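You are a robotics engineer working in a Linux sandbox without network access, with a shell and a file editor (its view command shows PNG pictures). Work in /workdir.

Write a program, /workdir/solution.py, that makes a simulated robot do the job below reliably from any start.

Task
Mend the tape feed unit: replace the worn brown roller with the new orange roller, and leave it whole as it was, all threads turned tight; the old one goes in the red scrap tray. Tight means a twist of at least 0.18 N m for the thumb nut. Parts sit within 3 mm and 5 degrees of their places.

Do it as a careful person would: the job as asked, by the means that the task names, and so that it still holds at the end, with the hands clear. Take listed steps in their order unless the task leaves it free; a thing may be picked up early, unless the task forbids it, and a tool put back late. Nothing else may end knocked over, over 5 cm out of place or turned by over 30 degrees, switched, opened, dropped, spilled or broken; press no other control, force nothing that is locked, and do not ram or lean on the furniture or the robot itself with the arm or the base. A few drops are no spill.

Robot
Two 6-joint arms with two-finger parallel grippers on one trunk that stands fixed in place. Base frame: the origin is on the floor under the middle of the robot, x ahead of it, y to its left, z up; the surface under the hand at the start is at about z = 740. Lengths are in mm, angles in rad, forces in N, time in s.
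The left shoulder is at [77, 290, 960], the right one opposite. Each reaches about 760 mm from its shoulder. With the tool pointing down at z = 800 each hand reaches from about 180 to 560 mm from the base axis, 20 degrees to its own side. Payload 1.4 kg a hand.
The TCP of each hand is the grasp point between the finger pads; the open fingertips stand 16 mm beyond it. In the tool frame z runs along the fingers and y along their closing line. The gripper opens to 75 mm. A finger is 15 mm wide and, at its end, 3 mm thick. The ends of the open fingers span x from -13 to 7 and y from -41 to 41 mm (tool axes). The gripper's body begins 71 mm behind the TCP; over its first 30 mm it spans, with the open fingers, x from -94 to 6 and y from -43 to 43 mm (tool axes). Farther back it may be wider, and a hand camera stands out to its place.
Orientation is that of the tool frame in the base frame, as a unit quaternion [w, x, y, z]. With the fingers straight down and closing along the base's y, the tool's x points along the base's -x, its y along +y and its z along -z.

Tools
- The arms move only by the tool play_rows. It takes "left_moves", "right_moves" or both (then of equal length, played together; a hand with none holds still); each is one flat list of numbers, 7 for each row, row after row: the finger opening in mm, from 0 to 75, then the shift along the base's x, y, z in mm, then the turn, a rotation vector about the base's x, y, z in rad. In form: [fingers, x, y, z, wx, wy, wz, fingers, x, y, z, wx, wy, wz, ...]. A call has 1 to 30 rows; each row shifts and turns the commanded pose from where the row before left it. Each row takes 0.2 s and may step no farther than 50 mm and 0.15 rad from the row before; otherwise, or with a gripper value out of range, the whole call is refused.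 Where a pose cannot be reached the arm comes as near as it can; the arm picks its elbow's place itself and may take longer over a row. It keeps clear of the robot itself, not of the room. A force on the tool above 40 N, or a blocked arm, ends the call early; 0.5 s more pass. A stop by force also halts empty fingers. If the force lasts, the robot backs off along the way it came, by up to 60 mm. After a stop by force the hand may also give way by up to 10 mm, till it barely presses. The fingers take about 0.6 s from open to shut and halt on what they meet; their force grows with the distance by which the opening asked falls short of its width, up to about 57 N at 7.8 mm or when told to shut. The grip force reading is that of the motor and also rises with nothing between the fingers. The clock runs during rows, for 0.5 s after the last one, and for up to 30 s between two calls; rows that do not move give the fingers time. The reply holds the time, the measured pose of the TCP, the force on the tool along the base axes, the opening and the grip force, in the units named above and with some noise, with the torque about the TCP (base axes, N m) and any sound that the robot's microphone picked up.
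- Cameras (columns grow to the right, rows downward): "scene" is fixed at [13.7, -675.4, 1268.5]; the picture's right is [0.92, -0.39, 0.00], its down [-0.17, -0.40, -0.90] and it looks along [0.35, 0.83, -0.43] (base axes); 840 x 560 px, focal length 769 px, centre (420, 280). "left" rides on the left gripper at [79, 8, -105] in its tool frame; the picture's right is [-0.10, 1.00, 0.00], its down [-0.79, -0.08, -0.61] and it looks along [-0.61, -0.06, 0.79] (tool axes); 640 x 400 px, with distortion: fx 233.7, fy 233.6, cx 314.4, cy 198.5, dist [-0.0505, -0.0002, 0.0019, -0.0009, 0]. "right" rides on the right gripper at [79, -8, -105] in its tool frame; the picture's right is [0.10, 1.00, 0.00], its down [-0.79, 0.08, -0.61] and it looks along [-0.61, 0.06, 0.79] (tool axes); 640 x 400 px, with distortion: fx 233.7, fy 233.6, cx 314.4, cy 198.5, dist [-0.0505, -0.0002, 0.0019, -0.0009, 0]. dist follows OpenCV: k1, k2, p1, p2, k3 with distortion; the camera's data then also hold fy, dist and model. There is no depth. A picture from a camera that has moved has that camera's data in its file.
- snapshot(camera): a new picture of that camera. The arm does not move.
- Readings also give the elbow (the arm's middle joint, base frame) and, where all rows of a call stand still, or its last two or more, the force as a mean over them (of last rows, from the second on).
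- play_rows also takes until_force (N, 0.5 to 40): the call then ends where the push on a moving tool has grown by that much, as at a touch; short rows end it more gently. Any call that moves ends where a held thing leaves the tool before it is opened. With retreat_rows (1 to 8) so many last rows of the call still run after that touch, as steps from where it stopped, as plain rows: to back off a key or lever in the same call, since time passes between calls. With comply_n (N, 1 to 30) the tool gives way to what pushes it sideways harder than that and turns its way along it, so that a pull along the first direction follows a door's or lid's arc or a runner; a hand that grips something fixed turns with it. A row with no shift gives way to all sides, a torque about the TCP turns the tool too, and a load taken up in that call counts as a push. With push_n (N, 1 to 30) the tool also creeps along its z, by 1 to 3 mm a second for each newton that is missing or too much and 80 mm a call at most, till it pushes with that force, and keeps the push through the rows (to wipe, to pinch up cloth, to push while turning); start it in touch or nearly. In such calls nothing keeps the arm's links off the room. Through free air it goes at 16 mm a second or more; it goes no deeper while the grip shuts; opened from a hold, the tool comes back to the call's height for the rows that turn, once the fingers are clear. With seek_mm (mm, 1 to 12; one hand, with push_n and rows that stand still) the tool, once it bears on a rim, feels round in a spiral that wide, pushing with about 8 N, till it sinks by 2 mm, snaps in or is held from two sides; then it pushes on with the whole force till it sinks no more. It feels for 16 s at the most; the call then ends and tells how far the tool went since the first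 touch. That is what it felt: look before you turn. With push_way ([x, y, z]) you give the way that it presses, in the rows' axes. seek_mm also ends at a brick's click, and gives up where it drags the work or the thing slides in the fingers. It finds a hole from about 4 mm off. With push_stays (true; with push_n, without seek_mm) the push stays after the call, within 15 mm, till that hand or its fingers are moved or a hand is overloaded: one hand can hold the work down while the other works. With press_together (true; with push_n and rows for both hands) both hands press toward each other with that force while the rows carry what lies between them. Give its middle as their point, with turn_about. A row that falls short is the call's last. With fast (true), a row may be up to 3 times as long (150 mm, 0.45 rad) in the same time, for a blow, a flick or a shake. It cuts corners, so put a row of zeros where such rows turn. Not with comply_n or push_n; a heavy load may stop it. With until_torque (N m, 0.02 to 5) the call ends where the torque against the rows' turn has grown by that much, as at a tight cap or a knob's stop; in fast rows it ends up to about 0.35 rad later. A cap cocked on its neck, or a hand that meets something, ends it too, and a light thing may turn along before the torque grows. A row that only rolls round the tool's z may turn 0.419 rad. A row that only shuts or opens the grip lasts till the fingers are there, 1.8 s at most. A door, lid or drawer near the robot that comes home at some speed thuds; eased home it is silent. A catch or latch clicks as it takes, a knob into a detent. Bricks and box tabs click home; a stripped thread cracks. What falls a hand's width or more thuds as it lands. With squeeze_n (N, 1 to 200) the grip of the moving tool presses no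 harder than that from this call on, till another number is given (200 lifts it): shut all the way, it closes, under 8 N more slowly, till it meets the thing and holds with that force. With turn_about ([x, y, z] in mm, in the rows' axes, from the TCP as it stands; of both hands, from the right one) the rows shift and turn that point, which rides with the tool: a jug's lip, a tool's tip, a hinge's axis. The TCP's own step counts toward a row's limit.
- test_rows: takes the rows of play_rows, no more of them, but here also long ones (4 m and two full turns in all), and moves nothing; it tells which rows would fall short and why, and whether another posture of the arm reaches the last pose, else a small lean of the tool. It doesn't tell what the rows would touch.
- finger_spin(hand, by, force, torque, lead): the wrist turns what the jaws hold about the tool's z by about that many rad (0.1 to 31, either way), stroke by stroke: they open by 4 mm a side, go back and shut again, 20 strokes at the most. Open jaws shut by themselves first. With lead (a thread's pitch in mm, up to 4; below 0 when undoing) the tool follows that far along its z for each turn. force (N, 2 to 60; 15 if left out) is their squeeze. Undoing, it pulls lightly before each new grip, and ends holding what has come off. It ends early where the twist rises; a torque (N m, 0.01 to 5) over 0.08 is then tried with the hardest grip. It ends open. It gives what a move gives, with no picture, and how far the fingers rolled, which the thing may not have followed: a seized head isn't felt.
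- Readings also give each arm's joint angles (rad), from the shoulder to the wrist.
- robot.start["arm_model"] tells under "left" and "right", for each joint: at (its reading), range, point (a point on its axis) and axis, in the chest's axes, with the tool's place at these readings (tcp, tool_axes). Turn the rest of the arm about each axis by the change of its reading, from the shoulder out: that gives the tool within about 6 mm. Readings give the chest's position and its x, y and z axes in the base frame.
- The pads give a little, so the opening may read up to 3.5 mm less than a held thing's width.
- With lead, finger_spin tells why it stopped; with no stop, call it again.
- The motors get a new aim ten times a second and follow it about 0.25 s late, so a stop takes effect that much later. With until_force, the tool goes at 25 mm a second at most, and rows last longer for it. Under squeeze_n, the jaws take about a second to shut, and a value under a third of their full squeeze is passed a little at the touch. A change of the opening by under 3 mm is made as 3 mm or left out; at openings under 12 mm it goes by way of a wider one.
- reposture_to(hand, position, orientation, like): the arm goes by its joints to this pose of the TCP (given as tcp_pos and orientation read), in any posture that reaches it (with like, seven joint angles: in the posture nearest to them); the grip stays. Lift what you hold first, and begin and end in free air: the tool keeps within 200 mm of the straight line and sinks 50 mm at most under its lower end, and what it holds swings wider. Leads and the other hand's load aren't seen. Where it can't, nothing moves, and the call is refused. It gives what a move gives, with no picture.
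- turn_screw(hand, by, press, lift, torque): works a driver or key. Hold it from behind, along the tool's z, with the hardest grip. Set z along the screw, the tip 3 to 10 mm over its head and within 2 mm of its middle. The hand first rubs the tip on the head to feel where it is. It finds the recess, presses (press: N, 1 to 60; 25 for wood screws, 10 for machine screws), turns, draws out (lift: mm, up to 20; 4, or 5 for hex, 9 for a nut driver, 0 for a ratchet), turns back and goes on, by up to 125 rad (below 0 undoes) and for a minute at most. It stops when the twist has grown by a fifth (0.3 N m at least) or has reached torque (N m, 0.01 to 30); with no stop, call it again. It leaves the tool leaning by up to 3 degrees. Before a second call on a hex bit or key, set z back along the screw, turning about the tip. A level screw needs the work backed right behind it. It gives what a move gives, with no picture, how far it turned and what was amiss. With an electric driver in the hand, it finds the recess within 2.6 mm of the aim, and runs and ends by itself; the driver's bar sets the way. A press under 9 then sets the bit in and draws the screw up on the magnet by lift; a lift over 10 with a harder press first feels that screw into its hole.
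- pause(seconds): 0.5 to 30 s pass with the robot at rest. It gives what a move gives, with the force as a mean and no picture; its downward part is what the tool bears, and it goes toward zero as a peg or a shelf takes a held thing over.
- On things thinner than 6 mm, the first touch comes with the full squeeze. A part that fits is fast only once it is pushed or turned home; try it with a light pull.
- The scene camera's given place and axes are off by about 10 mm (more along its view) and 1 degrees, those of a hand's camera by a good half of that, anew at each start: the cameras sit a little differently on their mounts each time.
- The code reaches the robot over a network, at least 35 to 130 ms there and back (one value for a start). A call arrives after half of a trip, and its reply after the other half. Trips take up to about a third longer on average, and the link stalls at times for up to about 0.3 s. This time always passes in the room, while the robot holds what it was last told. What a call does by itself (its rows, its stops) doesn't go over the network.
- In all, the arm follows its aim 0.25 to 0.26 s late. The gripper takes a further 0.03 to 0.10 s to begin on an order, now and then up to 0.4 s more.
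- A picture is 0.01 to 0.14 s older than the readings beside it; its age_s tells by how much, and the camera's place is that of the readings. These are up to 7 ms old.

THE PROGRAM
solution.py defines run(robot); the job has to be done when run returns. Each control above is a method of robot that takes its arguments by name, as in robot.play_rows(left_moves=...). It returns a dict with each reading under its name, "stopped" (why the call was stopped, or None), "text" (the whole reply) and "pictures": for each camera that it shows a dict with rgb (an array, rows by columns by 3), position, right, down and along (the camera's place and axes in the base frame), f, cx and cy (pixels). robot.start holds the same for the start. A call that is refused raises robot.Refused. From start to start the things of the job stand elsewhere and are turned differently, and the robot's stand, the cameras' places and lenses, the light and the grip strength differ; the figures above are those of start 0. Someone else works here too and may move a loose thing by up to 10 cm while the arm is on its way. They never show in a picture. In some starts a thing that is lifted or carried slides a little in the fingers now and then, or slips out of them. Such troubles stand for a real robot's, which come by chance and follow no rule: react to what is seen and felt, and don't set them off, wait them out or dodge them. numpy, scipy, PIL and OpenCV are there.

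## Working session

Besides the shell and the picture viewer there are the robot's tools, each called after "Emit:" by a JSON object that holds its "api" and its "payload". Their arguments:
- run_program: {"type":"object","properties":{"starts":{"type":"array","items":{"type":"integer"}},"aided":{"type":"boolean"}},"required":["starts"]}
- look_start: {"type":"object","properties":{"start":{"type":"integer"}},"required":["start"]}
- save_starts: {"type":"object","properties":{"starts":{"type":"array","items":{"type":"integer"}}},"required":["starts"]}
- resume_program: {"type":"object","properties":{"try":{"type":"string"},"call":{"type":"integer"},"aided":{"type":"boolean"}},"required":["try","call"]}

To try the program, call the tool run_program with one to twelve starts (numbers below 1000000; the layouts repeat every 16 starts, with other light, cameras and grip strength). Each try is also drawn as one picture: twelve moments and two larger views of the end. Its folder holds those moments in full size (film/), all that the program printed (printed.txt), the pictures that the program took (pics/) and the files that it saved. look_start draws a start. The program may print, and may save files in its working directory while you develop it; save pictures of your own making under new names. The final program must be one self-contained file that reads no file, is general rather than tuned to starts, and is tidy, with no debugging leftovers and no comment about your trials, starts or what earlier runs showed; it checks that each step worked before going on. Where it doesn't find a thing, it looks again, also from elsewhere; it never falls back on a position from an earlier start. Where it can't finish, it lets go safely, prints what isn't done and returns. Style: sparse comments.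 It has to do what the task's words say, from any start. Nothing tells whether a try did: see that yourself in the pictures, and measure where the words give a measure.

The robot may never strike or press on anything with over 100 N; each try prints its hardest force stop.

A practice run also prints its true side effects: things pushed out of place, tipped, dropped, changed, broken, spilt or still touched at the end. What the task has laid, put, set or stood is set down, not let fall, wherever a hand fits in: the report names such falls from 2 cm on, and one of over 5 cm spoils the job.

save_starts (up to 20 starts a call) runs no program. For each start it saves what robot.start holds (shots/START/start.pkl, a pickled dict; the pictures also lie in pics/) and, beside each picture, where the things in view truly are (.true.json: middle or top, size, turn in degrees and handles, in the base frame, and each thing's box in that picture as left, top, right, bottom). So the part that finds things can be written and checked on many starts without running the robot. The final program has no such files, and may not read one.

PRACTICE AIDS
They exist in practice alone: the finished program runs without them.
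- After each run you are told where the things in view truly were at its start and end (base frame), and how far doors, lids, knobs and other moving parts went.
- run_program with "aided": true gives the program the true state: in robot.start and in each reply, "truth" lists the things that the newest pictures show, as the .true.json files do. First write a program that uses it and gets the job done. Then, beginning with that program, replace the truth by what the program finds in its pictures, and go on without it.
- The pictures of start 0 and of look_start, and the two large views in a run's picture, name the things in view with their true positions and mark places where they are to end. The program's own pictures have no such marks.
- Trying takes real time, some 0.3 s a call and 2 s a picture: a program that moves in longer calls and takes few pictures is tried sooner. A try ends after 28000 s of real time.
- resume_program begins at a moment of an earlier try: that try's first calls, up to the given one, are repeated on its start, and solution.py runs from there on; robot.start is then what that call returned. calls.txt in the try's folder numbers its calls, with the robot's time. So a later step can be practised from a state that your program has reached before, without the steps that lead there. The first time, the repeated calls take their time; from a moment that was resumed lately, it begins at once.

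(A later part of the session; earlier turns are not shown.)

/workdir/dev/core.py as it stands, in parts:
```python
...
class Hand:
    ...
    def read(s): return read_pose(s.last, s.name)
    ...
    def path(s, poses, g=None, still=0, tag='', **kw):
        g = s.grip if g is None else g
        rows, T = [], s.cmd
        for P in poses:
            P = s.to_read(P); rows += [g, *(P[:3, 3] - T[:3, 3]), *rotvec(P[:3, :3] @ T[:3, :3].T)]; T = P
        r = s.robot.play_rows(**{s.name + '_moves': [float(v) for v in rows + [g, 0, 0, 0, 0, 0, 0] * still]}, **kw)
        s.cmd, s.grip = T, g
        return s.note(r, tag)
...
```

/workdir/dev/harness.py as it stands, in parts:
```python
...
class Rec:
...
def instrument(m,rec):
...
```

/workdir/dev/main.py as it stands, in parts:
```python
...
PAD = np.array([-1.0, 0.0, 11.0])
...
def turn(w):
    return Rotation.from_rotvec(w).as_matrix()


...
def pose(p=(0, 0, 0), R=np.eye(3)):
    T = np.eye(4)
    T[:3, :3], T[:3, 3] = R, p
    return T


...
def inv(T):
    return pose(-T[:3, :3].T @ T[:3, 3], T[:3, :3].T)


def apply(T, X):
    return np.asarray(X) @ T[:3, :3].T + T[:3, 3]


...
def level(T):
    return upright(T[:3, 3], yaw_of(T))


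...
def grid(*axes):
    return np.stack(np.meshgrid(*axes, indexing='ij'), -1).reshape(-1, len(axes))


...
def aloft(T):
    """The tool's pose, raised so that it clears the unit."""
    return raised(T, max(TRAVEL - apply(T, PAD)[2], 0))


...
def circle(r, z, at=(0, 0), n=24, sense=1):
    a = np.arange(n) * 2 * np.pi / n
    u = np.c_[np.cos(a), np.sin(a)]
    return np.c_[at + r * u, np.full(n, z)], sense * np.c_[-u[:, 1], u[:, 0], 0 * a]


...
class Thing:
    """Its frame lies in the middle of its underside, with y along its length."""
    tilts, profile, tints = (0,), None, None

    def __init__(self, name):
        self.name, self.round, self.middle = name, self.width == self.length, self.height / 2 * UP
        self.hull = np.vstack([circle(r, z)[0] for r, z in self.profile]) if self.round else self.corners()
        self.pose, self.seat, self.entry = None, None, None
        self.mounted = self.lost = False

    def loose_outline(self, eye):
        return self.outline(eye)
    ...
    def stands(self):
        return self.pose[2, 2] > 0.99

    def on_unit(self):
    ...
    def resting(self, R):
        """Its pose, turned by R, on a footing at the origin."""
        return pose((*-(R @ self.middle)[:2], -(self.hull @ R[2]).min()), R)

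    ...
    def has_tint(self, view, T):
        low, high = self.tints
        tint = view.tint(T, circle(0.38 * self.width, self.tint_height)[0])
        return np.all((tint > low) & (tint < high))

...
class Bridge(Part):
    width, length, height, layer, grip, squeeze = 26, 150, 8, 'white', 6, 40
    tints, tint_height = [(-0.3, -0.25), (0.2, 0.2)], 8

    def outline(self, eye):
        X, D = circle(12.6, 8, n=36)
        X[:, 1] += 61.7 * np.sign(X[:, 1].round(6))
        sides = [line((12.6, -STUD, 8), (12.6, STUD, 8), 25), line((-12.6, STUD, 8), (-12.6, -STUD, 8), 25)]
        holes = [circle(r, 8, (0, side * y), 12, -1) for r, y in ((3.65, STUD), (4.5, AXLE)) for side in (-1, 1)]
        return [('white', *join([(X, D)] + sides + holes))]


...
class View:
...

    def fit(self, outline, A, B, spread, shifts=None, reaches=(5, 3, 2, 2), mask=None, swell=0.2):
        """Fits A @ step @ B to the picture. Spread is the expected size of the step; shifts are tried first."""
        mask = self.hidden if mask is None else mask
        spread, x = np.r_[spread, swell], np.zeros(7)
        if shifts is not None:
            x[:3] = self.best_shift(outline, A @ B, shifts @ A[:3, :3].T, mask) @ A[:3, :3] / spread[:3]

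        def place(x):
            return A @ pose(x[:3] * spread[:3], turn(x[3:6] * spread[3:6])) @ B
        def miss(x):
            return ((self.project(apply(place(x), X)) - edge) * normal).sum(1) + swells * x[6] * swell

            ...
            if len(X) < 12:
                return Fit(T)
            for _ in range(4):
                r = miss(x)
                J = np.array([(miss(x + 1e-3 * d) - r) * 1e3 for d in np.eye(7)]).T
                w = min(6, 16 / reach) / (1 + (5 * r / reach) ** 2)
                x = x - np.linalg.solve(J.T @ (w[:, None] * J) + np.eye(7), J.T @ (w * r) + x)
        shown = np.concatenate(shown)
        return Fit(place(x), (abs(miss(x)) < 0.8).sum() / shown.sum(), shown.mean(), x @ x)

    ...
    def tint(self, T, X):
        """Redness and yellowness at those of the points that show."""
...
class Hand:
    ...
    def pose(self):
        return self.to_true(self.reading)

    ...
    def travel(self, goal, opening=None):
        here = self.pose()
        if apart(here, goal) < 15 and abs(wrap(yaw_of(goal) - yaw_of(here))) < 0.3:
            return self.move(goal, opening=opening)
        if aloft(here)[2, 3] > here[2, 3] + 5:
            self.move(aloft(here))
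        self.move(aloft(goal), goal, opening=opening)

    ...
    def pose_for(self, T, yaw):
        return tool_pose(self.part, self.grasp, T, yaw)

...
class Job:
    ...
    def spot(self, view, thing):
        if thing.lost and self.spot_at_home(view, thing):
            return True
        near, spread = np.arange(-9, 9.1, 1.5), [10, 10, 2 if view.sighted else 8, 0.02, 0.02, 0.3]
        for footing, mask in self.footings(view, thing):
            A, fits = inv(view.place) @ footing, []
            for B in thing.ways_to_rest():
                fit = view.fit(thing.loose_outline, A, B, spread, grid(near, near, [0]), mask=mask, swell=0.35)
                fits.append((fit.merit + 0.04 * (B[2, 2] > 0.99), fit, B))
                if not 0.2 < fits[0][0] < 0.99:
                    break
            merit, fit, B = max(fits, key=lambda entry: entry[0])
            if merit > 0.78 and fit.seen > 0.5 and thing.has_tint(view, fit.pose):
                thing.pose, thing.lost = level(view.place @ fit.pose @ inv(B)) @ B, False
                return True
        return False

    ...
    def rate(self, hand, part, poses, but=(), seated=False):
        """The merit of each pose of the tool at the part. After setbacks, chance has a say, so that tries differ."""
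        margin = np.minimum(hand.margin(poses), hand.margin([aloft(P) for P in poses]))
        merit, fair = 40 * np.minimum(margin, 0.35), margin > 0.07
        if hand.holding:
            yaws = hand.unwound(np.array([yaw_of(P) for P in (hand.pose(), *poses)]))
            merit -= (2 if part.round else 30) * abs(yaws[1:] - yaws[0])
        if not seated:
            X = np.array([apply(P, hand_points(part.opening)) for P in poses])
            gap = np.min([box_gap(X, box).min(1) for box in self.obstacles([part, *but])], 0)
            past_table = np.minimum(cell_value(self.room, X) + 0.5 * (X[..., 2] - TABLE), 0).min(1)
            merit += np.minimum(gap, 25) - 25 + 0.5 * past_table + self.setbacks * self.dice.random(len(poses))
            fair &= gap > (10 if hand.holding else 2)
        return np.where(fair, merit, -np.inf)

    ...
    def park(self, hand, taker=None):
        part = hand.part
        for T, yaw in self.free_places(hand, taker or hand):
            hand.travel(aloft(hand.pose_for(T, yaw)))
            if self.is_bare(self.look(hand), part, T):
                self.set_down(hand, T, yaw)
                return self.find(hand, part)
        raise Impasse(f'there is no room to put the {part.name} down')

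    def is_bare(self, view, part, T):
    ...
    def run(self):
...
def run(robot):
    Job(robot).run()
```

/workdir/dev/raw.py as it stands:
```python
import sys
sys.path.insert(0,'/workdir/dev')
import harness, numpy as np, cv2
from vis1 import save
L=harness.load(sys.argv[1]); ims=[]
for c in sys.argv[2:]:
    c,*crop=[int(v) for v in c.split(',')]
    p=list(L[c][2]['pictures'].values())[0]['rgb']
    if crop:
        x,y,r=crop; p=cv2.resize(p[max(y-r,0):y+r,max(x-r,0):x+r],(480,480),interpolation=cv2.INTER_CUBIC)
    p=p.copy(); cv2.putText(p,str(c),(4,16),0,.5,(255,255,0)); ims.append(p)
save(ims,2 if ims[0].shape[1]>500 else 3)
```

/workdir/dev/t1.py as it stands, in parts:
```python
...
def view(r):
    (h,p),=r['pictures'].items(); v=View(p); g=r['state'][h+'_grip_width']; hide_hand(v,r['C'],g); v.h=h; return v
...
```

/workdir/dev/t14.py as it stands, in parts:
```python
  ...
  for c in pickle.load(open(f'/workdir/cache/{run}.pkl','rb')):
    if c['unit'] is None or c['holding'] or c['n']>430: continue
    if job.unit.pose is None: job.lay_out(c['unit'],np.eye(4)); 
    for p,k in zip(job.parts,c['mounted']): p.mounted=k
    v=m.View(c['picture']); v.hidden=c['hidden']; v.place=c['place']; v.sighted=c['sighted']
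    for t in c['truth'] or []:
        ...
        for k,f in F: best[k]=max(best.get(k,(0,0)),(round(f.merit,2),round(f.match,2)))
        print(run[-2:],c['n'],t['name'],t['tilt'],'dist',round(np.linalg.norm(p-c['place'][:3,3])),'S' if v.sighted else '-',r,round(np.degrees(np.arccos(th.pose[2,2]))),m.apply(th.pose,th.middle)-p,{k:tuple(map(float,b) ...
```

```bash
cd /workdir && sed -n '46,60p;90,122p' runs/018_start1/printed.txt | cut -c1-250; python3 dev/raw.py 018_start1 41 53 103 110
```

```text
#42 93.0 r move<set_down pad [ 402.4 -124.4  766.4] yaw 105 F [0.5 0.6 1.2] tq -0.04 g 24.4  
#43 93.8 r sink<set_down pad [ 401.8 -124.2  763.7] yaw 105 F [-0.6  0.   1.4] tq -0.02 g 24.4  
#44 94.7 r sink<set_down pad [ 402.4 -124.2  759.9] yaw 105 F [-2.5 -0.2  2.3] tq -0.02 g 24.4  
#45 95.5 r sink<set_down pad [ 401.7 -124.3  757.7] yaw 105 F [-2.9 -1.9  3.4] tq 0.0 g 24.4  
#46 96.4 r sink<set_down pad [ 401.7 -125.   756.8] yaw 105 F [-5.9 -1.6  8.6] tq -0.02 g 24.4  
#47 97.2 r sink<set_down pad [ 401.6 -124.9  756.1] yaw 105 F [-4.3 -1.5 16. ] tq -0.05 g 24.4  
#48 98.1 r sink<set_down pad [ 401.7 -125.   757. ] yaw 105 F [-0.6  0.9  7.7] tq -0.07 g 24.4  
#49 99.1 r release<set_down pad [ 401.5 -124.2  754.6] yaw 105 F [-3.6 -1.5  2. ] tq -0.02 g 40.4  
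#50 100.6 r move<set_down pad [ 401.1 -124.2  862.5] yaw 105 F [-0.2  0.5 -2. ] tq -0.03 g 40.4  
#51 look find<park<take_off unit 0.87/0.75 unit 0.87/0.75 sighted True shift [-3.6 -0.8  2.4] [-4.2 -0.   1. ]
     spot thumb nut False nut_ 0.68/1.00 nut_ 0.68/1.00 nut_ 0.45/1.00 nut_ 0.72/1.00 nut_ 0.43/1.00 nut_ 0.40/1.00 nut_ 0.45/1.00  
#52 104.6 r move<travel pad [ 402.6 -126.6  919.7] yaw 0 F [-1.7 -1.7 -2. ] tq 0.01 g 40.4  
#53 look find<park<take_off unit 0.96/1.00 sighted True shift [-0.3 -2.6 -1.7] [-3.5  1.   1.1]
     spot thumb nut True nut_ 0.85/1.00 [ -52.9 -137.5  -47.3] err [ 5.1  1.  -7.3] tilt 0
Done: take the first thumb nut off.
#82 185.5 l move<travel pad [358.5  56.  865.6] yaw 0 F [ 4.  -3.  -0.4] tq 0.01 g 24.1  
#83 look park<take_off nut_ 1.00/0.67 unit 0.87/0.86 unit 0.87/0.86 sighted True shift [-2.2  3.1  0.3] [-1.2  1.3  1.2] grasp [ 1.2 -0.3  1.7] [ 0.   2.2 -0. ] load [-108.4   47.7   70.2] -90.0 err [1.  1.3 1.2] tilt 0
#84 187.9 l move<set_down pad [358.5  54.4 765.7] yaw 0 F [-0.3  0.   2.5] tq 0.0 g 24.1  
#85 188.7 l sink<set_down pad [357.3  54.7 761.6] yaw 0 F [-2.2  2.2  0.2] tq 0.01 g 24.1  
#86 189.6 l sink<set_down pad [357.5  54.  759.6] yaw -0 F [ 0.  -0.1  1.9] tq 0.02 g 24.1  
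#87 190.4 l sink<set_down pad [357.3  53.4 756.5] yaw -0 F [-1.9  1.6  1.5] tq 0.02 g 24.1  
#88 191.3 l sink<set_down pad [357.8  54.  754.7] yaw -0 F [-4.1  3.1  7.2] tq 0.02 g 24.1  
#89 192.1 l sink<set_down pad [357.4  53.8 754.2] yaw -0 F [-2.6  2.5 12.6] tq 0.01 g 24.1  
#90 193.0 l sink<set_down pad [357.5  53.5 754.6] yaw -0 F [-1.1  0.3  9. ] tq 0.02 g 24.1  
#91 194.5 l release<set_down pad [357.7  53.3 755.5] yaw -0 F [ 0.3 -0.2  1.5] tq -0.01 g 40.1  
#92 195.9 l move<set_down pad [357.7  53.1 863.6] yaw -0 F [ 0.2  0.1 -2.3] tq -0.07 g 40.1  
#93 look find<park<take_off unit 0.86/0.86 unit 0.86/0.86 sighted True shift [-1.3  3.6  0.2] [-1.3  1.5  0.9]
     spot thumb nut True nut_ 0.57/1.00 nut_ 0.58/1.00 nut_ 0.45/1.00 nut_ 0.62/1.00 nut_ 0.60/1.00 nut_ 1.00/1.00 [ -54.8 -143.3  -43.6] err [ 3.2 -4.8 -3.6] tilt 0
Done: take the second thumb nut off.
#94 199.5 l move<travel pad [464.2   7.9 867.1] yaw -90 F [-7.6  5.6 -1.6] tq 0.04 g 40.1  
#95 look look_at_unit<reach_in<pick unit 1.00/0.64 sighted True shift [-2.6  0.  -1.6] [-0.3  1.   1.3]
#96 200.7 l move<reach_in pad [463.6   7.6 839.8] yaw -90 F [ 1.1 -1.1  1.3] tq 0.01 g 40.1  
#97 look look_at_unit<reach_in<pick unit 0.96/0.62 sighted True shift [-4.4 -1.3 -1.9] [0.1 0.5 1.2]
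#98 202.1 l move<reach_in pad [463.    9.4 817.9] yaw -90 F [ 0.  -0.8  1.9] tq 0.04 g 40.1  
#99 204.1 l shut<pick pad [462.8   8.2 816.9] yaw -90 F [ 2.1 -0.1  1.9] tq 0.03 g 25.7  
#100 205.9 l pull<pick pad [462.5   8.9 837.4] yaw -90 F [-0.7  1.  -3.7] tq 0.02 g 25.7  
#101 207.0 l move<pick pad [462.2   8.8 862.8] yaw -90 F [-4.7  2.3 -2.9] tq 0.02 g 25.7  
#102 208.7 l move<travel pad [355.   83.9 865.2] yaw -90 F [ 4.5 -1.  -0.8] tq 0.02 g 25.7  
#103 look park<take_off brid 0.88/0.80 unit 0.84/1.00 unit 0.83/1.00 sighted True shift [-7.  -0.9  0.9] [0.  0.4 1.8] grasp [0.3 0.  1.5] [-0.3  0.9 -0.1] load [-111.4   74.3   80.6] -179.5 err [-3.4 -0.3  1.6] tilt 0
#104 211.1 l move<set_down pad [357.2  86.  760. ] yaw -90 F [-1.1  1.2  8. ] tq 0.04 g 25.9  
#105 211.9 l sink<set_down pad [356.9  86.2 758.7] yaw -90 F [-3.2  3.6 14.6] tq -0.03 g 25.7  
#106 212.8 l sink<set_down pad [356.6  86.  758. ] yaw -90 F [-2.9  3.  22.2] tq -0.01 g 25.7  
#107 213.6 l sink<set_down pad [357.4  86.5 758.6] yaw -90 F [-3.3  3.  14.2] tq 0.03 g 25.7  
#108 215.5 l release<set_down pad [357.9  86.2 760.1] yaw -90 F [0.2 0.1 0.1] tq -0.03 g 40.7  
#109 217.0 l move<set_down pad [358.4  86.1 860.5] yaw -90 F [ 0.  -0.1 -2.8] tq -0.01 g 40.7  
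#110 look find<park<take_off unit 0.85/0.88 unit 0.84/0.88 sighted True shift [-8.3 -3.  -0.5] [ 0.5 -0.1  2.3]
     spot bridge True brid 1.00/1.00 [-103.4   76.9  -27.7] err [-1.4 -0.6  0.3] tilt 9
Done: take the bridge off.
```

View /workdir/view/a.png

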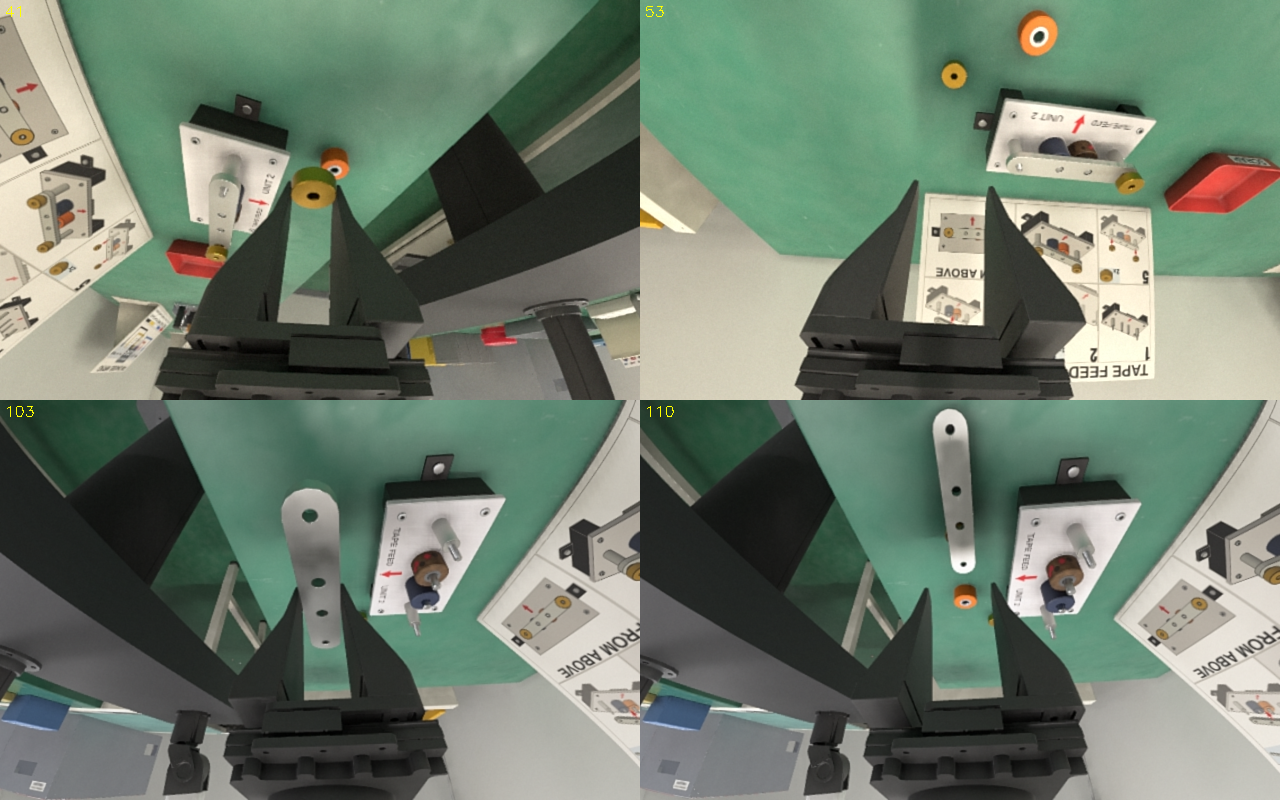

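```bash
cd /workdir && python3 - <<'EOF'
s=open('dev/main.py').read()
def sub(old,new,n=1):
    global s
    assert s.count(old)==n,(old,s.count(old))
    s=s.replace(old,new)
sub("""            hand.travel(aloft(hand.pose_for(T, yaw)))
            if self.is_bare(""","""            aside = T if part.round else T @ pose((45, 0, 0))
            hand.travel(aloft(hand.pose_for(aside, yaw)))
            if self.is_bare(""")
open('dev/main.py','w').write(s)
t=open('dev/t14.py').read()
t=t.replace("    for p,k in zip(job.parts,c['mounted']): p.mounted=k\n","""    job.new.seat=job.worn.seat
    for p,k in zip(job.parts,c['mounted']): p.mounted=k; p.pose=p.seat if k else None
""").replace("np.arccos(th.pose[2,2])","np.arccos(th.pose[2,2]*.9999)").replace("""if t['tilt'] else ''))""","""if t['tilt'] else ''),v.tint(max(F,key=lambda f:f[1].merit)[1].pose,m.circle(.38*th.width,th.tint_height)[0])*100)""")
t=t.replace("c['n']>430","c['n']>360 and run[-2:]=='t1'")
open('dev/t14.py','w').write(t)
EOF
python3 dev/t14.py 018_start1 018_start12 | cut -c1-200
```

```text
t1 51 thumb nut 0 dist 220 S True 1 [-1.4 -0.2  0. ] {0: (0.96, 0.96)} 0.0s  [22.3 53.4]
t1 53 thumb nut 0 dist 273 S True 1 [ 1.3  0.5 -0.7] {0: (0.92, 0.95), 45: (0.82, 0.82), 90: (0.79, 0.8), 180: (0.79, 0.81)} 0.5s  [27.4 54.2]
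t1 93 thumb nut 0 dist 239 S True 1 [0.8 0.4 0.1] {0: (0.98, 1.0)} 0.0s  [23.5 50. ]
t1 110 bearing bridge 9 dist 229 S False 1 [  2.6   1.9 -12. ] {0: (0.36, 0.51)} 0.7s az 0 [1.8 3.9]
t1 110 thumb nut 9 dist 253 S False 1 [-1.4 -2.5 -1. ] {0: (0.26, 0.37), 45: (0.53, 0.54), 90: (0.38, 0.53), 180: (0.36, 0.44)} 0.5s az 0 [46.1 32.4]
t1 136 orange roller 0 dist 242 S True 1 [-1.5 -0.3  2.3] {0: (0.98, 1.0)} 0.0s  [53.9 35.3]
t1 138 orange roller 0 dist 175 - True 1 [-1.1 -0.6  1.5] {0: (0.99, 1.0)} 0.0s  [47.3 32.5]
t1 166 bearing bridge 9 dist 232 S False 1 [ -2.5  -1.5 -12. ] {0: (0.48, 0.67)} 0.7s az 0 [1.1 5.7]
t1 166 thumb nut 9 dist 256 S False 1 [-1.1 -0.6 -1. ] {0: (0.96, 1.0), 45: (0.4, 0.4), 90: (0.32, 0.32), 180: (0.24, 0.24)} 0.5s az 0 [nan nan]
t1 168 bearing bridge 9 dist 173 S False 1 [  0.8   2.1 -12. ] {0: (0.35, 0.38)} 0.7s az 0 [-0.7  8.1]
t1 168 thumb nut 9 dist 202 S False 1 [-0.3  2.7 -1. ] {0: (0.95, 1.0), 45: (0.99, 1.0), 90: (0.99, 1.0), 180: (0.97, 1.0)} 0.5s az 0 [nan nan]
t1 198 thumb nut 0 dist 235 S True 1 [-0.7 -0.3 -0.2] {0: (1.0, 1.0)} 0.0s  [22.6 55.6]
t1 200 thumb nut 0 dist 220 S True 1 [0.7 1.  0.2] {0: (0.9, 0.93), 45: (0.71, 0.72), 90: (0.69, 0.71), 180: (0.71, 0.73)} 0.4s  [25.5 52.9]
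t1 202 thumb nut 0 dist 228 S True 1 [-0.6  0.3 -0.8] {0: (0.97, 0.99)} 0.0s  [22.3 54.3]
t1 204 thumb nut 0 dist 224 S True 1 [0.8 0.9 0.1] {0: (0.87, 0.92), 45: (0.73, 0.74), 90: (0.67, 0.68), 180: (0.7, 0.73)} 0.4s  [25.  49.7]
t1 210 thumb nut 0 dist 225 S True 1 [ 1.   0.8 -0. ] {0: (0.85, 0.88), 45: (0.69, 0.7), 90: (0.66, 0.68), 180: (0.47, 0.48)} 0.4s  [24.9 51.1]
t1 212 thumb nut 0 dist 231 S True 1 [-0.8  0.1 -0.4] {0: (0.99, 1.0)} 0.0s  [22.8 54. ]
t1 214 thumb nut 0 dist 222 S True 1 [ 0.8  0.8 -0.1] {0: (0.87, 0.88), 45: (0.69, 0.7), 90: (0.65, 0.67), 180: (0.7, 0.73)} 0.4s  [25.8 51.8]
t1 216 thumb nut 0 dist 230 S True 1 [-0.6 -0.3  0. ] {0: (0.98, 1.0)} 0.0s  [22.6 54.9]
t1 222 thumb nut 0 dist 222 S True 1 [0.5 1.1 0.1] {0: (0.9, 0.92), 45: (0.74, 0.76), 90: (0.61, 0.63), 180: (0.58, 0.58)} 0.4s  [25.  51.1]
t1 224 thumb nut 0 dist 224 S True 1 [ 1.5  0.9 -0.5] {0: (0.88, 0.92), 45: (0.72, 0.73), 90: (0.65, 0.68), 180: (0.6, 0.61)} 0.5s  [24.6 51.1]
t1 226 thumb nut 0 dist 232 S True 1 [-0.8 -0.1 -0.3] {0: (0.95, 0.96)} 0.0s  [23.3 53.4]
t1 228 thumb nut 0 dist 223 S True 1 [ 1.   0.8 -0.3] {0: (0.88, 0.9), 45: (0.71, 0.72), 90: (0.63, 0.64), 180: (0.71, 0.73)} 0.5s  [27.1 52.9]
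t1 234 thumb nut 0 dist 230 S True 1 [-0.5 -0.4  0.4] {0: (0.99, 1.0)} 0.0s  [22.5 54. ]
t1 236 thumb nut 0 dist 222 S True 1 [ 0.6  1.1 -0.2] {0: (0.82, 0.83), 45: (0.69, 0.69), 90: (0.59, 0.62), 180: (0.59, 0.6)} 0.5s  [24.9 50.8]
t1 238 thumb nut 0 dist 228 S True 1 [-0.5 -0.1 -0.4] {0: (0.98, 1.0)} 0.0s  [22.7 53.5]
t1 240 thumb nut 0 dist 222 S True 1 [ 0.9  1.1 -0.1] {0: (0.83, 0.85), 45: (0.67, 0.67), 90: (0.62, 0.63), 180: (0.44, 0.45)} 0.5s  [25.  51.1]
t1 246 thumb nut 0 dist 228 S True 1 [-0.5  0.2 -0.5] {0: (0.99, 1.0)} 0.0s  [22.3 53.6]
t1 248 thumb nut 0 dist 142 S True 1 [-1.4 -2.3  2.4] {0: (0.95, 0.98), 45: (0.54, 0.57), 90: (0.55, 0.57), 180: (0.01, 0.07)} 0.5s  [21.8 50. ]
t1 254 thumb nut 0 dist 223 S True 1 [ 1.2  0.4 -0.8] {0: (0.95, 0.98), 45: (0.74, 0.74), 90: (0.71, 0.72), 180: (0.78, 0.8)} 0.4s  [25.  50.8]
t1 256 thumb nut 0 dist 150 - True 1 [ 1.1  0.9 -2. ] {0: (0.99, 1.0)} 0.0s  [23.9 52.5]
t1 317 thumb nut 0 dist 223 S True 1 [ 1.1  1.  -0.5] {0: (0.78, 0.81), 45: (0.72, 0.73), 90: (0.55, 0.58), 180: (0.41, 0.42)} 0.4s  [24.7 51.1]
t1 319 thumb nut 0 dist 273 S True 1 [ 1.4  0.7 -0.6] {0: (0.92, 0.96), 45: (0.8, 0.8), 90: (0.73, 0.74), 180: (0.74, 0.76)} 0.4s  [24.5 51.1]
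t1 321 thumb nut 0 dist 274 S True 1 [ 0.4  0.7 -0.7] {0: (0.96, 1.0)} 0.0s  [23.5 53. ]
t1 323 thumb nut 0 dist 226 S True 1 [0.6 0.7 0.4] {0: (0.9, 0.92), 45: (0.7, 0.7), 90: (0.61, 0.63), 180: (0.69, 0.71)} 0.4s  [24.7 51.1]
t1 325 thumb nut 0 dist 273 S True 1 [ 1.4  0.7 -0.7] {0: (0.97, 1.0)} 0.0s  [24.9 50.7]
t1 327 thumb nut 0 dist 135 - True 1 [ 2.4  2.  -0.8] {0: (0.89, 0.91), 45: (0.56, 0.6), 90: (0.62, 0.62), 180: (0.77, 0.79)} 0.4s  [23.  53.9]
t1 335 thumb nut 90 dist 215 S True 90 [ 0.   0.9 -1.7] {0: (0.5, 0.51), 45: (0.5, 0.51), 90: (0.91, 0.94), 180: (0.49, 0.51)} 0.4s az -131 [-32.3  75.4]
t1 337 thumb nut 90 dist 265 S True 90 [ 0.2  1.  -1.9] {0: (0.54, 0.55), 45: (0.55, 0.56), 90: (0.89, 0.93), 180: (0.48, 0.49)} 0.5s az -130 [-13.9  58.3]
t1 339 thumb nut 90 dist 263 S True 90 [-0.5  0.8 -2. ] {0: (0.47, 0.51), 45: (0.54, 0.55), 90: (0.95, 0.99), 180: (0.5, 0.5)} 0.5s az -130 [-21.3  66.9]
t1 344 thumb nut 90 dist 239 S True 90 [-0.1  0.8 -1.6] {0: (0.59, 0.6), 45: (0.56, 0.57), 90: (0.92, 0.98), 180: (0.54, 0.55)} 0.4s az -131 [-17.8  63.6]
t1 346 thumb nut 90 dist 280 S True 90 [ 0.6  0.8 -1.6] {0: (0.57, 0.57), 45: (0.59, 0.6), 90: (0.95, 0.99), 180: (0.55, 0.55)} 0.4s az -131 [-4.7 60. ]
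t1 348 thumb nut 90 dist 286 S True 90 [-0.2  0.1 -2.2] {0: (0.41, 0.42), 45: (0.67, 0.83), 90: (0.88, 0.95), 180: (0.46, 0.46)} 0.4s az -129 [17.9 54. ]
t1 354 thumb nut 90 dist 237 S True 90 [ 0.4  0.9 -2. ] {0: (0.58, 0.58), 45: (0.52, 0.52), 90: (0.96, 0.99), 180: (0.54, 0.55)} 0.4s az -131 [-2.9 54.3]
t1 356 thumb nut 90 dist 281 S True 90 [ 0.7  0.6 -1.6] {0: (0.56, 0.56), 45: (0.55, 0.56), 90: (0.95, 0.99), 180: (0.52, 0.52)} 0.5s az -131 [-10.5  56.5]
t1 358 thumb nut 90 dist 288 S True 90 [-0.1  0.1 -2. ] {0: (0.43, 0.44), 45: (0.62, 0.79), 90: (0.9, 0.98), 180: (0.6, 0.62)} 0.5s az -130 [16.3 56.7]
12 49 thumb nut 0 dist 239 S True 1 [ 0.4  0.2 -0.9] {0: (0.98, 1.0)} 0.0s  [20.2 51.3]
12 51 thumb nut 0 dist 296 S True 1 [ 0.8 -0.  -0.7] {0: (0.98, 1.0)} 0.0s  [21.1 51.1]
12 92 thumb nut 0 dist 245 S True 1 [ 0.7  0.  -0.8] {0: (0.96, 1.0)} 0.0s  [20.5 51.4]
12 111 bearing bridge 0 dist 241 - True 1 [-1.4  2.7  2. ] {0: (0.9, 1.0)} 0.0s  [-0.6  5.1]
12 133 worn brown roller 0 dist 239 S True 1 [ 2.1 -0.2  0.2] {0: (0.99, 1.0)} 0.0s  [19.5 16.7]
12 136 thumb nut 0 dist 224 S True 1 [ 1.2 -0.2 -0.9] {0: (0.92, 0.93), 45: (0.73, 0.74), 90: (0.59, 0.61), 180: (0.78, 0.79)} 0.5s  [28.7 62.4]
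12 136 worn brown roller 0 dist 208 S True 1 [ 0.5 -0.   1.4] {0: (0.93, 0.95), 90: (0.38, 0.44)} 0.2s  [22.3 19.4]
12 138 worn brown roller 0 dist 157 S True 1 [-0.5 -0.   2.2] {0: (0.99, 1.0)} 0.0s  [23.5 20.2]
12 157 orange roller 0 dist 249 S True 1 [-0.1 -1.2  0.3] {0: (1.0, 1.0)} 0.0s  [50.3 31.8]
12 159 orange roller 0 dist 172 S True 1 [-1.4 -1.5  1.3] {0: (0.99, 1.0)} 0.0s  [47.7 30.3]
12 191 bearing bridge 0 dist 246 - True 1 [-0.4 -0.   1.2] {0: (0.9, 1.0)} 0.0s  [-0.3  4.8]
12 193 bearing bridge 0 dist 172 - True 1 [-0.9  0.8  2.2] {0: (0.9, 1.0)} 0.0s  [-0.3  4.5]
12 226 thumb nut 0 dist 242 S True 1 [ 0.9 -0.1 -1. ] {0: (0.94, 1.0), 45: (0.77, 0.78), 90: (0.77, 0.78), 180: (0.84, 0.86)} 0.4s  [21.8 50.6]
12 228 thumb nut 0 dist 247 S True 1 [ 0.3  0.6 -0.9] {0: (0.97, 1.0)} 0.0s  [21.2 48.9]
12 230 thumb nut 0 dist 156 S True 1 [ 0.7  0.8 -0.7] {0: (0.96, 0.97)} 0.0s  [21.  50.6]
12 291 thumb nut 0 dist 248 S True 1 [ 0.3  0.5 -1. ] {0: (0.99, 1.0)} 0.0s  [20.1 51.5]
12 293 thumb nut 0 dist 245 S True 1 [ 1.1 -0.2 -1.3] {0: (0.96, 1.0)} 0.0s  [21.8 50. ]
12 295 thumb nut 0 dist 149 - True 1 [ 2.5 -1.8 -2.4] {0: (0.97, 0.99)} 0.0s  [20.5 54.4]
```

```bash
cd /workdir && python3 - <<'EOF'
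s=open('dev/main.py').read()
def sub(old,new,n=1):
    global s
    assert s.count(old)==n,(old,s.count(old))
    s=s.replace(old,new)
sub("reaches=(5, 3, 2, 2), mask=None, swell=0.2):","reaches=(5, 3, 2, 2), mask=None, swell=0.2, within=0.8):")
sub("(abs(miss(x)) < 0.8)","(abs(miss(x)) < within)")
sub("shown.mean(), x @ x)","shown.mean(), x[:6] @ x[:6] + min(x[6] ** 2, 4))")
sub("    tilts, profile, tints = (0,), None, None\n","    tilts, profile, tints, wobble = (0,), None, None, 0.0\n")
sub("""    tints, tint_height = [(-0.3, -0.25), (0.2, 0.2)], 8
""","""    tints, tint_height, wobble = [(-0.3, -0.25), (0.2, 0.2)], 8, 0.08

    def ways_to_rest(self):
        return [self.resting(turn([pitch, 0, 0])) for pitch in (0, 0.13, -0.13, 0.26, -0.26, 0.4, -0.4)]
""")
sub("""        near, spread = np.arange(-9, 9.1, 1.5), [10, 10, 2 if view.sighted else 8, 0.02, 0.02, 0.3]
""","""        near, tilt = np.arange(-9, 9.1, 1.5) * (1 if thing.round else 1.6), 0.02 + thing.wobble
        spread = [10, 10, (2 if view.sighted else 8) + 60 * thing.wobble, tilt, tilt, 0.3]
""")
sub("""                fit = view.fit(thing.loose_outline, A, B, spread, grid(near, near, [0]), mask=mask, swell=0.35)
                fits.append((fit.merit + 0.04 * (B[2, 2] > 0.99), fit, B))
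                if not 0.2 < fits[0][0] < 0.99:
                    break
            merit, fit, B = max(fits, key=lambda entry: entry[0])
            if merit > 0.78 and fit.seen > 0.5 and thing.has_tint(view, fit.pose):
                thing.pose, thing.lost = level(view.place @ fit.pose @ inv(B)) @ B, False
                return True
""","""                fit = view.fit(thing.loose_outline, A, B, spread, grid(near, near, [0]), mask=mask, swell=0.35, within=1)
                fits.append((fit.merit + 0.04 * (not fits), fit, B))
                if not 0.1 < fits[0][0] < 0.99:
                    break
            merit, fit, B = max(fits, key=lambda entry: entry[0])
            if merit > 0.8 and fit.seen > 0.5 and thing.has_tint(view, fit.pose):
                T, thing.lost = view.place @ fit.pose, False
                thing.pose = level(T @ inv(B)) @ B if not thing.wobble else T if T[2, 2] < 0.995 else level(T)
                return True
""")
sub("""            fair &= gap > (10 if hand.holding else 2)
""","""            fair &= (gap > (10 if hand.holding else 2)) & (X[..., 2].min(1) > [apply(P, PAD)[2] - 12 for P in poses])
""")
sub("        return self.pose[2, 2] > 0.99\n","        return self.pose[2, 2] > 0.998\n")
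open('dev/main.py','w').write(s)
EOF
python3 dev/t14.py 018_start1 018_start12 | cut -c1-200 | grep 'bridge\|False\| 317\| 236\| 337\| 226\| 53 '; cat solution.py
```

```text
t1 53 thumb nut 0 dist 273 S True 1 [ 1.3  0.5 -0.7] {0: (0.95, 0.99)} 0.0s  [27.4 54.2]
t1 110 bearing bridge 9 dist 229 S True 8 [-1.4 -0.3 -0.2] {0: (0.8, 0.89), 7: (0.96, 1.0), 15: (0.93, 1.0), 23: (0.83, 1.0)} 0.1s az 92 [0.4 5.6]
t1 110 thumb nut 9 dist 253 S False 1 [-1.4 -2.5 -1. ] {0: (0.35, 0.4), 45: (0.57, 0.58), 90: (0.48, 0.53), 180: (0.38, 0.45)} 0.9s az 0 [46.1 32.4]
t1 166 bearing bridge 9 dist 232 S True 8 [-1.3 -0.5 -0.4] {0: (0.66, 0.71), 7: (0.96, 1.0), 15: (0.93, 1.0), 23: (0.83, 1.0)} 0.1s az 90 [0.8 6. ]
t1 166 thumb nut 9 dist 256 S False 1 [-1.1 -0.6 -1. ] {0: (0.96, 1.0), 45: (0.4, 0.4), 90: (0.34, 0.35), 180: (0.25, 0.26)} 1.0s az 0 [nan nan]
t1 168 bearing bridge 9 dist 173 S True 8 [-1.1  0.3  0.3] {0: (0.52, 0.58), 7: (0.93, 0.98), 15: (0.91, 0.98), 23: (0.81, 0.98)} 0.1s az 82 [0.5 5.4]
t1 168 thumb nut 9 dist 202 S False 1 [-0.3  2.7 -1. ] {0: (0.95, 1.0), 45: (0.99, 1.0), 90: (0.99, 1.0), 180: (0.97, 1.0)} 0.5s az 0 [nan nan]
t1 226 thumb nut 0 dist 232 S True 1 [-0.8 -0.1 -0.3] {0: (0.97, 0.98)} 0.0s  [23.3 53.4]
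t1 236 thumb nut 0 dist 222 S True 1 [ 0.6  1.1 -0.2] {0: (0.9, 0.92), 45: (0.74, 0.74), 90: (0.65, 0.68), 180: (0.64, 0.64)} 0.5s  [24.9 50.8]
t1 317 thumb nut 0 dist 223 S True 1 [ 1.1  1.  -0.5] {0: (0.88, 0.9), 45: (0.74, 0.75), 90: (0.66, 0.7), 180: (0.56, 0.56)} 0.5s  [24.7 51.1]
t1 323 thumb nut 0 dist 226 S True 1 [0.6 0.7 0.4] {0: (0.93, 0.95), 45: (0.74, 0.76), 90: (0.7, 0.72), 180: (0.75, 0.77)} 0.5s  [24.7 51.1]
t1 337 thumb nut 90 dist 265 S True 90 [ 0.2  1.  -1.9] {0: (0.54, 0.55), 45: (0.57, 0.57), 90: (0.93, 0.98), 180: (0.5, 0.5)} 0.5s az -130 [-13.9  58.3]
12 111 bearing bridge 0 dist 241 - True 1 [-1.4  2.6  2.1] {0: (0.96, 1.0)} 0.0s  [-0.6  5.1]
12 191 bearing bridge 0 dist 246 - True 1 [-0.5 -0.1  1.4] {0: (0.96, 1.0)} 0.0s  [0.3 4.2]
12 193 bearing bridge 0 dist 172 - True 1 [-0.9  0.8  2.2] {0: (0.96, 1.0)} 0.0s  [-0.3  4.5]
12 226 thumb nut 0 dist 242 S True 1 [ 0.9 -0.1 -1. ] {0: (0.94, 1.0), 45: (0.8, 0.81), 90: (0.8, 0.8), 180: (0.86, 0.87)} 0.5s  [21.8 50.6]
import sys; sys.path.insert(0,'/workdir/dev')
import harness
def run(robot): harness.go(robot)
```

```bash
cd /workdir && python3 - <<'EOF'
h=open('dev/harness.py').read()
old=h[h.index('def go('):]
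new='''def module(path):
    import types
    m=types.ModuleType('main'); m.SRC=open(path).read(); exec(compile(m.SRC,'main.py','exec'),m.__dict__); return m
def go(robot,replay=None,upto=None,patch=None,current=False):
    used=f'/workdir/runs/{replay}/used.txt'
    m=module(used if robot is None and not current and os.path.exists(used) else '/workdir/dev/main.py')
    if robot is not None: open('used.txt','w').write(m.SRC)
    rec=Rec(robot,replay,upto); instrument(m,rec); rec.m=m
    if patch: patch(m,rec)
    t=time.time()
    try: m.run(rec)
    except End: print('END')
    except Exception: traceback.print_exc(file=sys.stdout)
    print('wall',time.time()-t)
    return rec
if __name__=='__main__': go(None,sys.argv[1],current=len(sys.argv)>2)
'''
h=h.replace(old,new); open('dev/harness.py','w').write(h)
EOF
cp dev/main_018.py runs/018_start1/used.txt; cp dev/main_018.py runs/018_start12/used.txt; python3 dev/harness.py 018_start12 cur | tail -12 | cut -c1-250
```

```text
#45 94.3 r sink<set_down pad [ 353.5 -180.8  749.7] yaw 90 F [-3.9 -1.5 17.5] tq 0.05 g 24.4  
#46 95.1 r sink<set_down pad [ 353.8 -180.9  750.3] yaw 90 F [0.8 0.5 8.9] tq 0.02 g 24.4  
#47 96.2 r release<set_down pad [ 354.5 -180.9  748.9] yaw 90 F [-1.7 -0.4  1.9] tq 0.0 g 39.5  
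#48 97.6 r move<set_down pad [ 355.1 -179.5  863.4] yaw 90 F [ 0.7 -0.4 -2.6] tq -0.01 g 39.5  
#49 look find<park<take_off unit 0.89(0.86)/0.86 sighted True shift [-11.7   2.2   0.2] [-1.9 -0.6 -2.7]
     spot thumb nut True nut 1.00(0.96)/1.00 [-103.7  -47.4  -40.6] err [ 0.3  0.1 -0.6] tilt 0/0
Done: take the first thumb nut off.
#50 101.0 r move<travel pad [ 354.7 -182.7  920.8] yaw 0 F [3.2 1.6 0. ] tq 0.02 g 39.5  
Trying again: the right hand fell short.
REPLAY MISMATCH 51 snapshot play_rows ['camera'] ['right_moves']
END
wall 4.550434827804565
```

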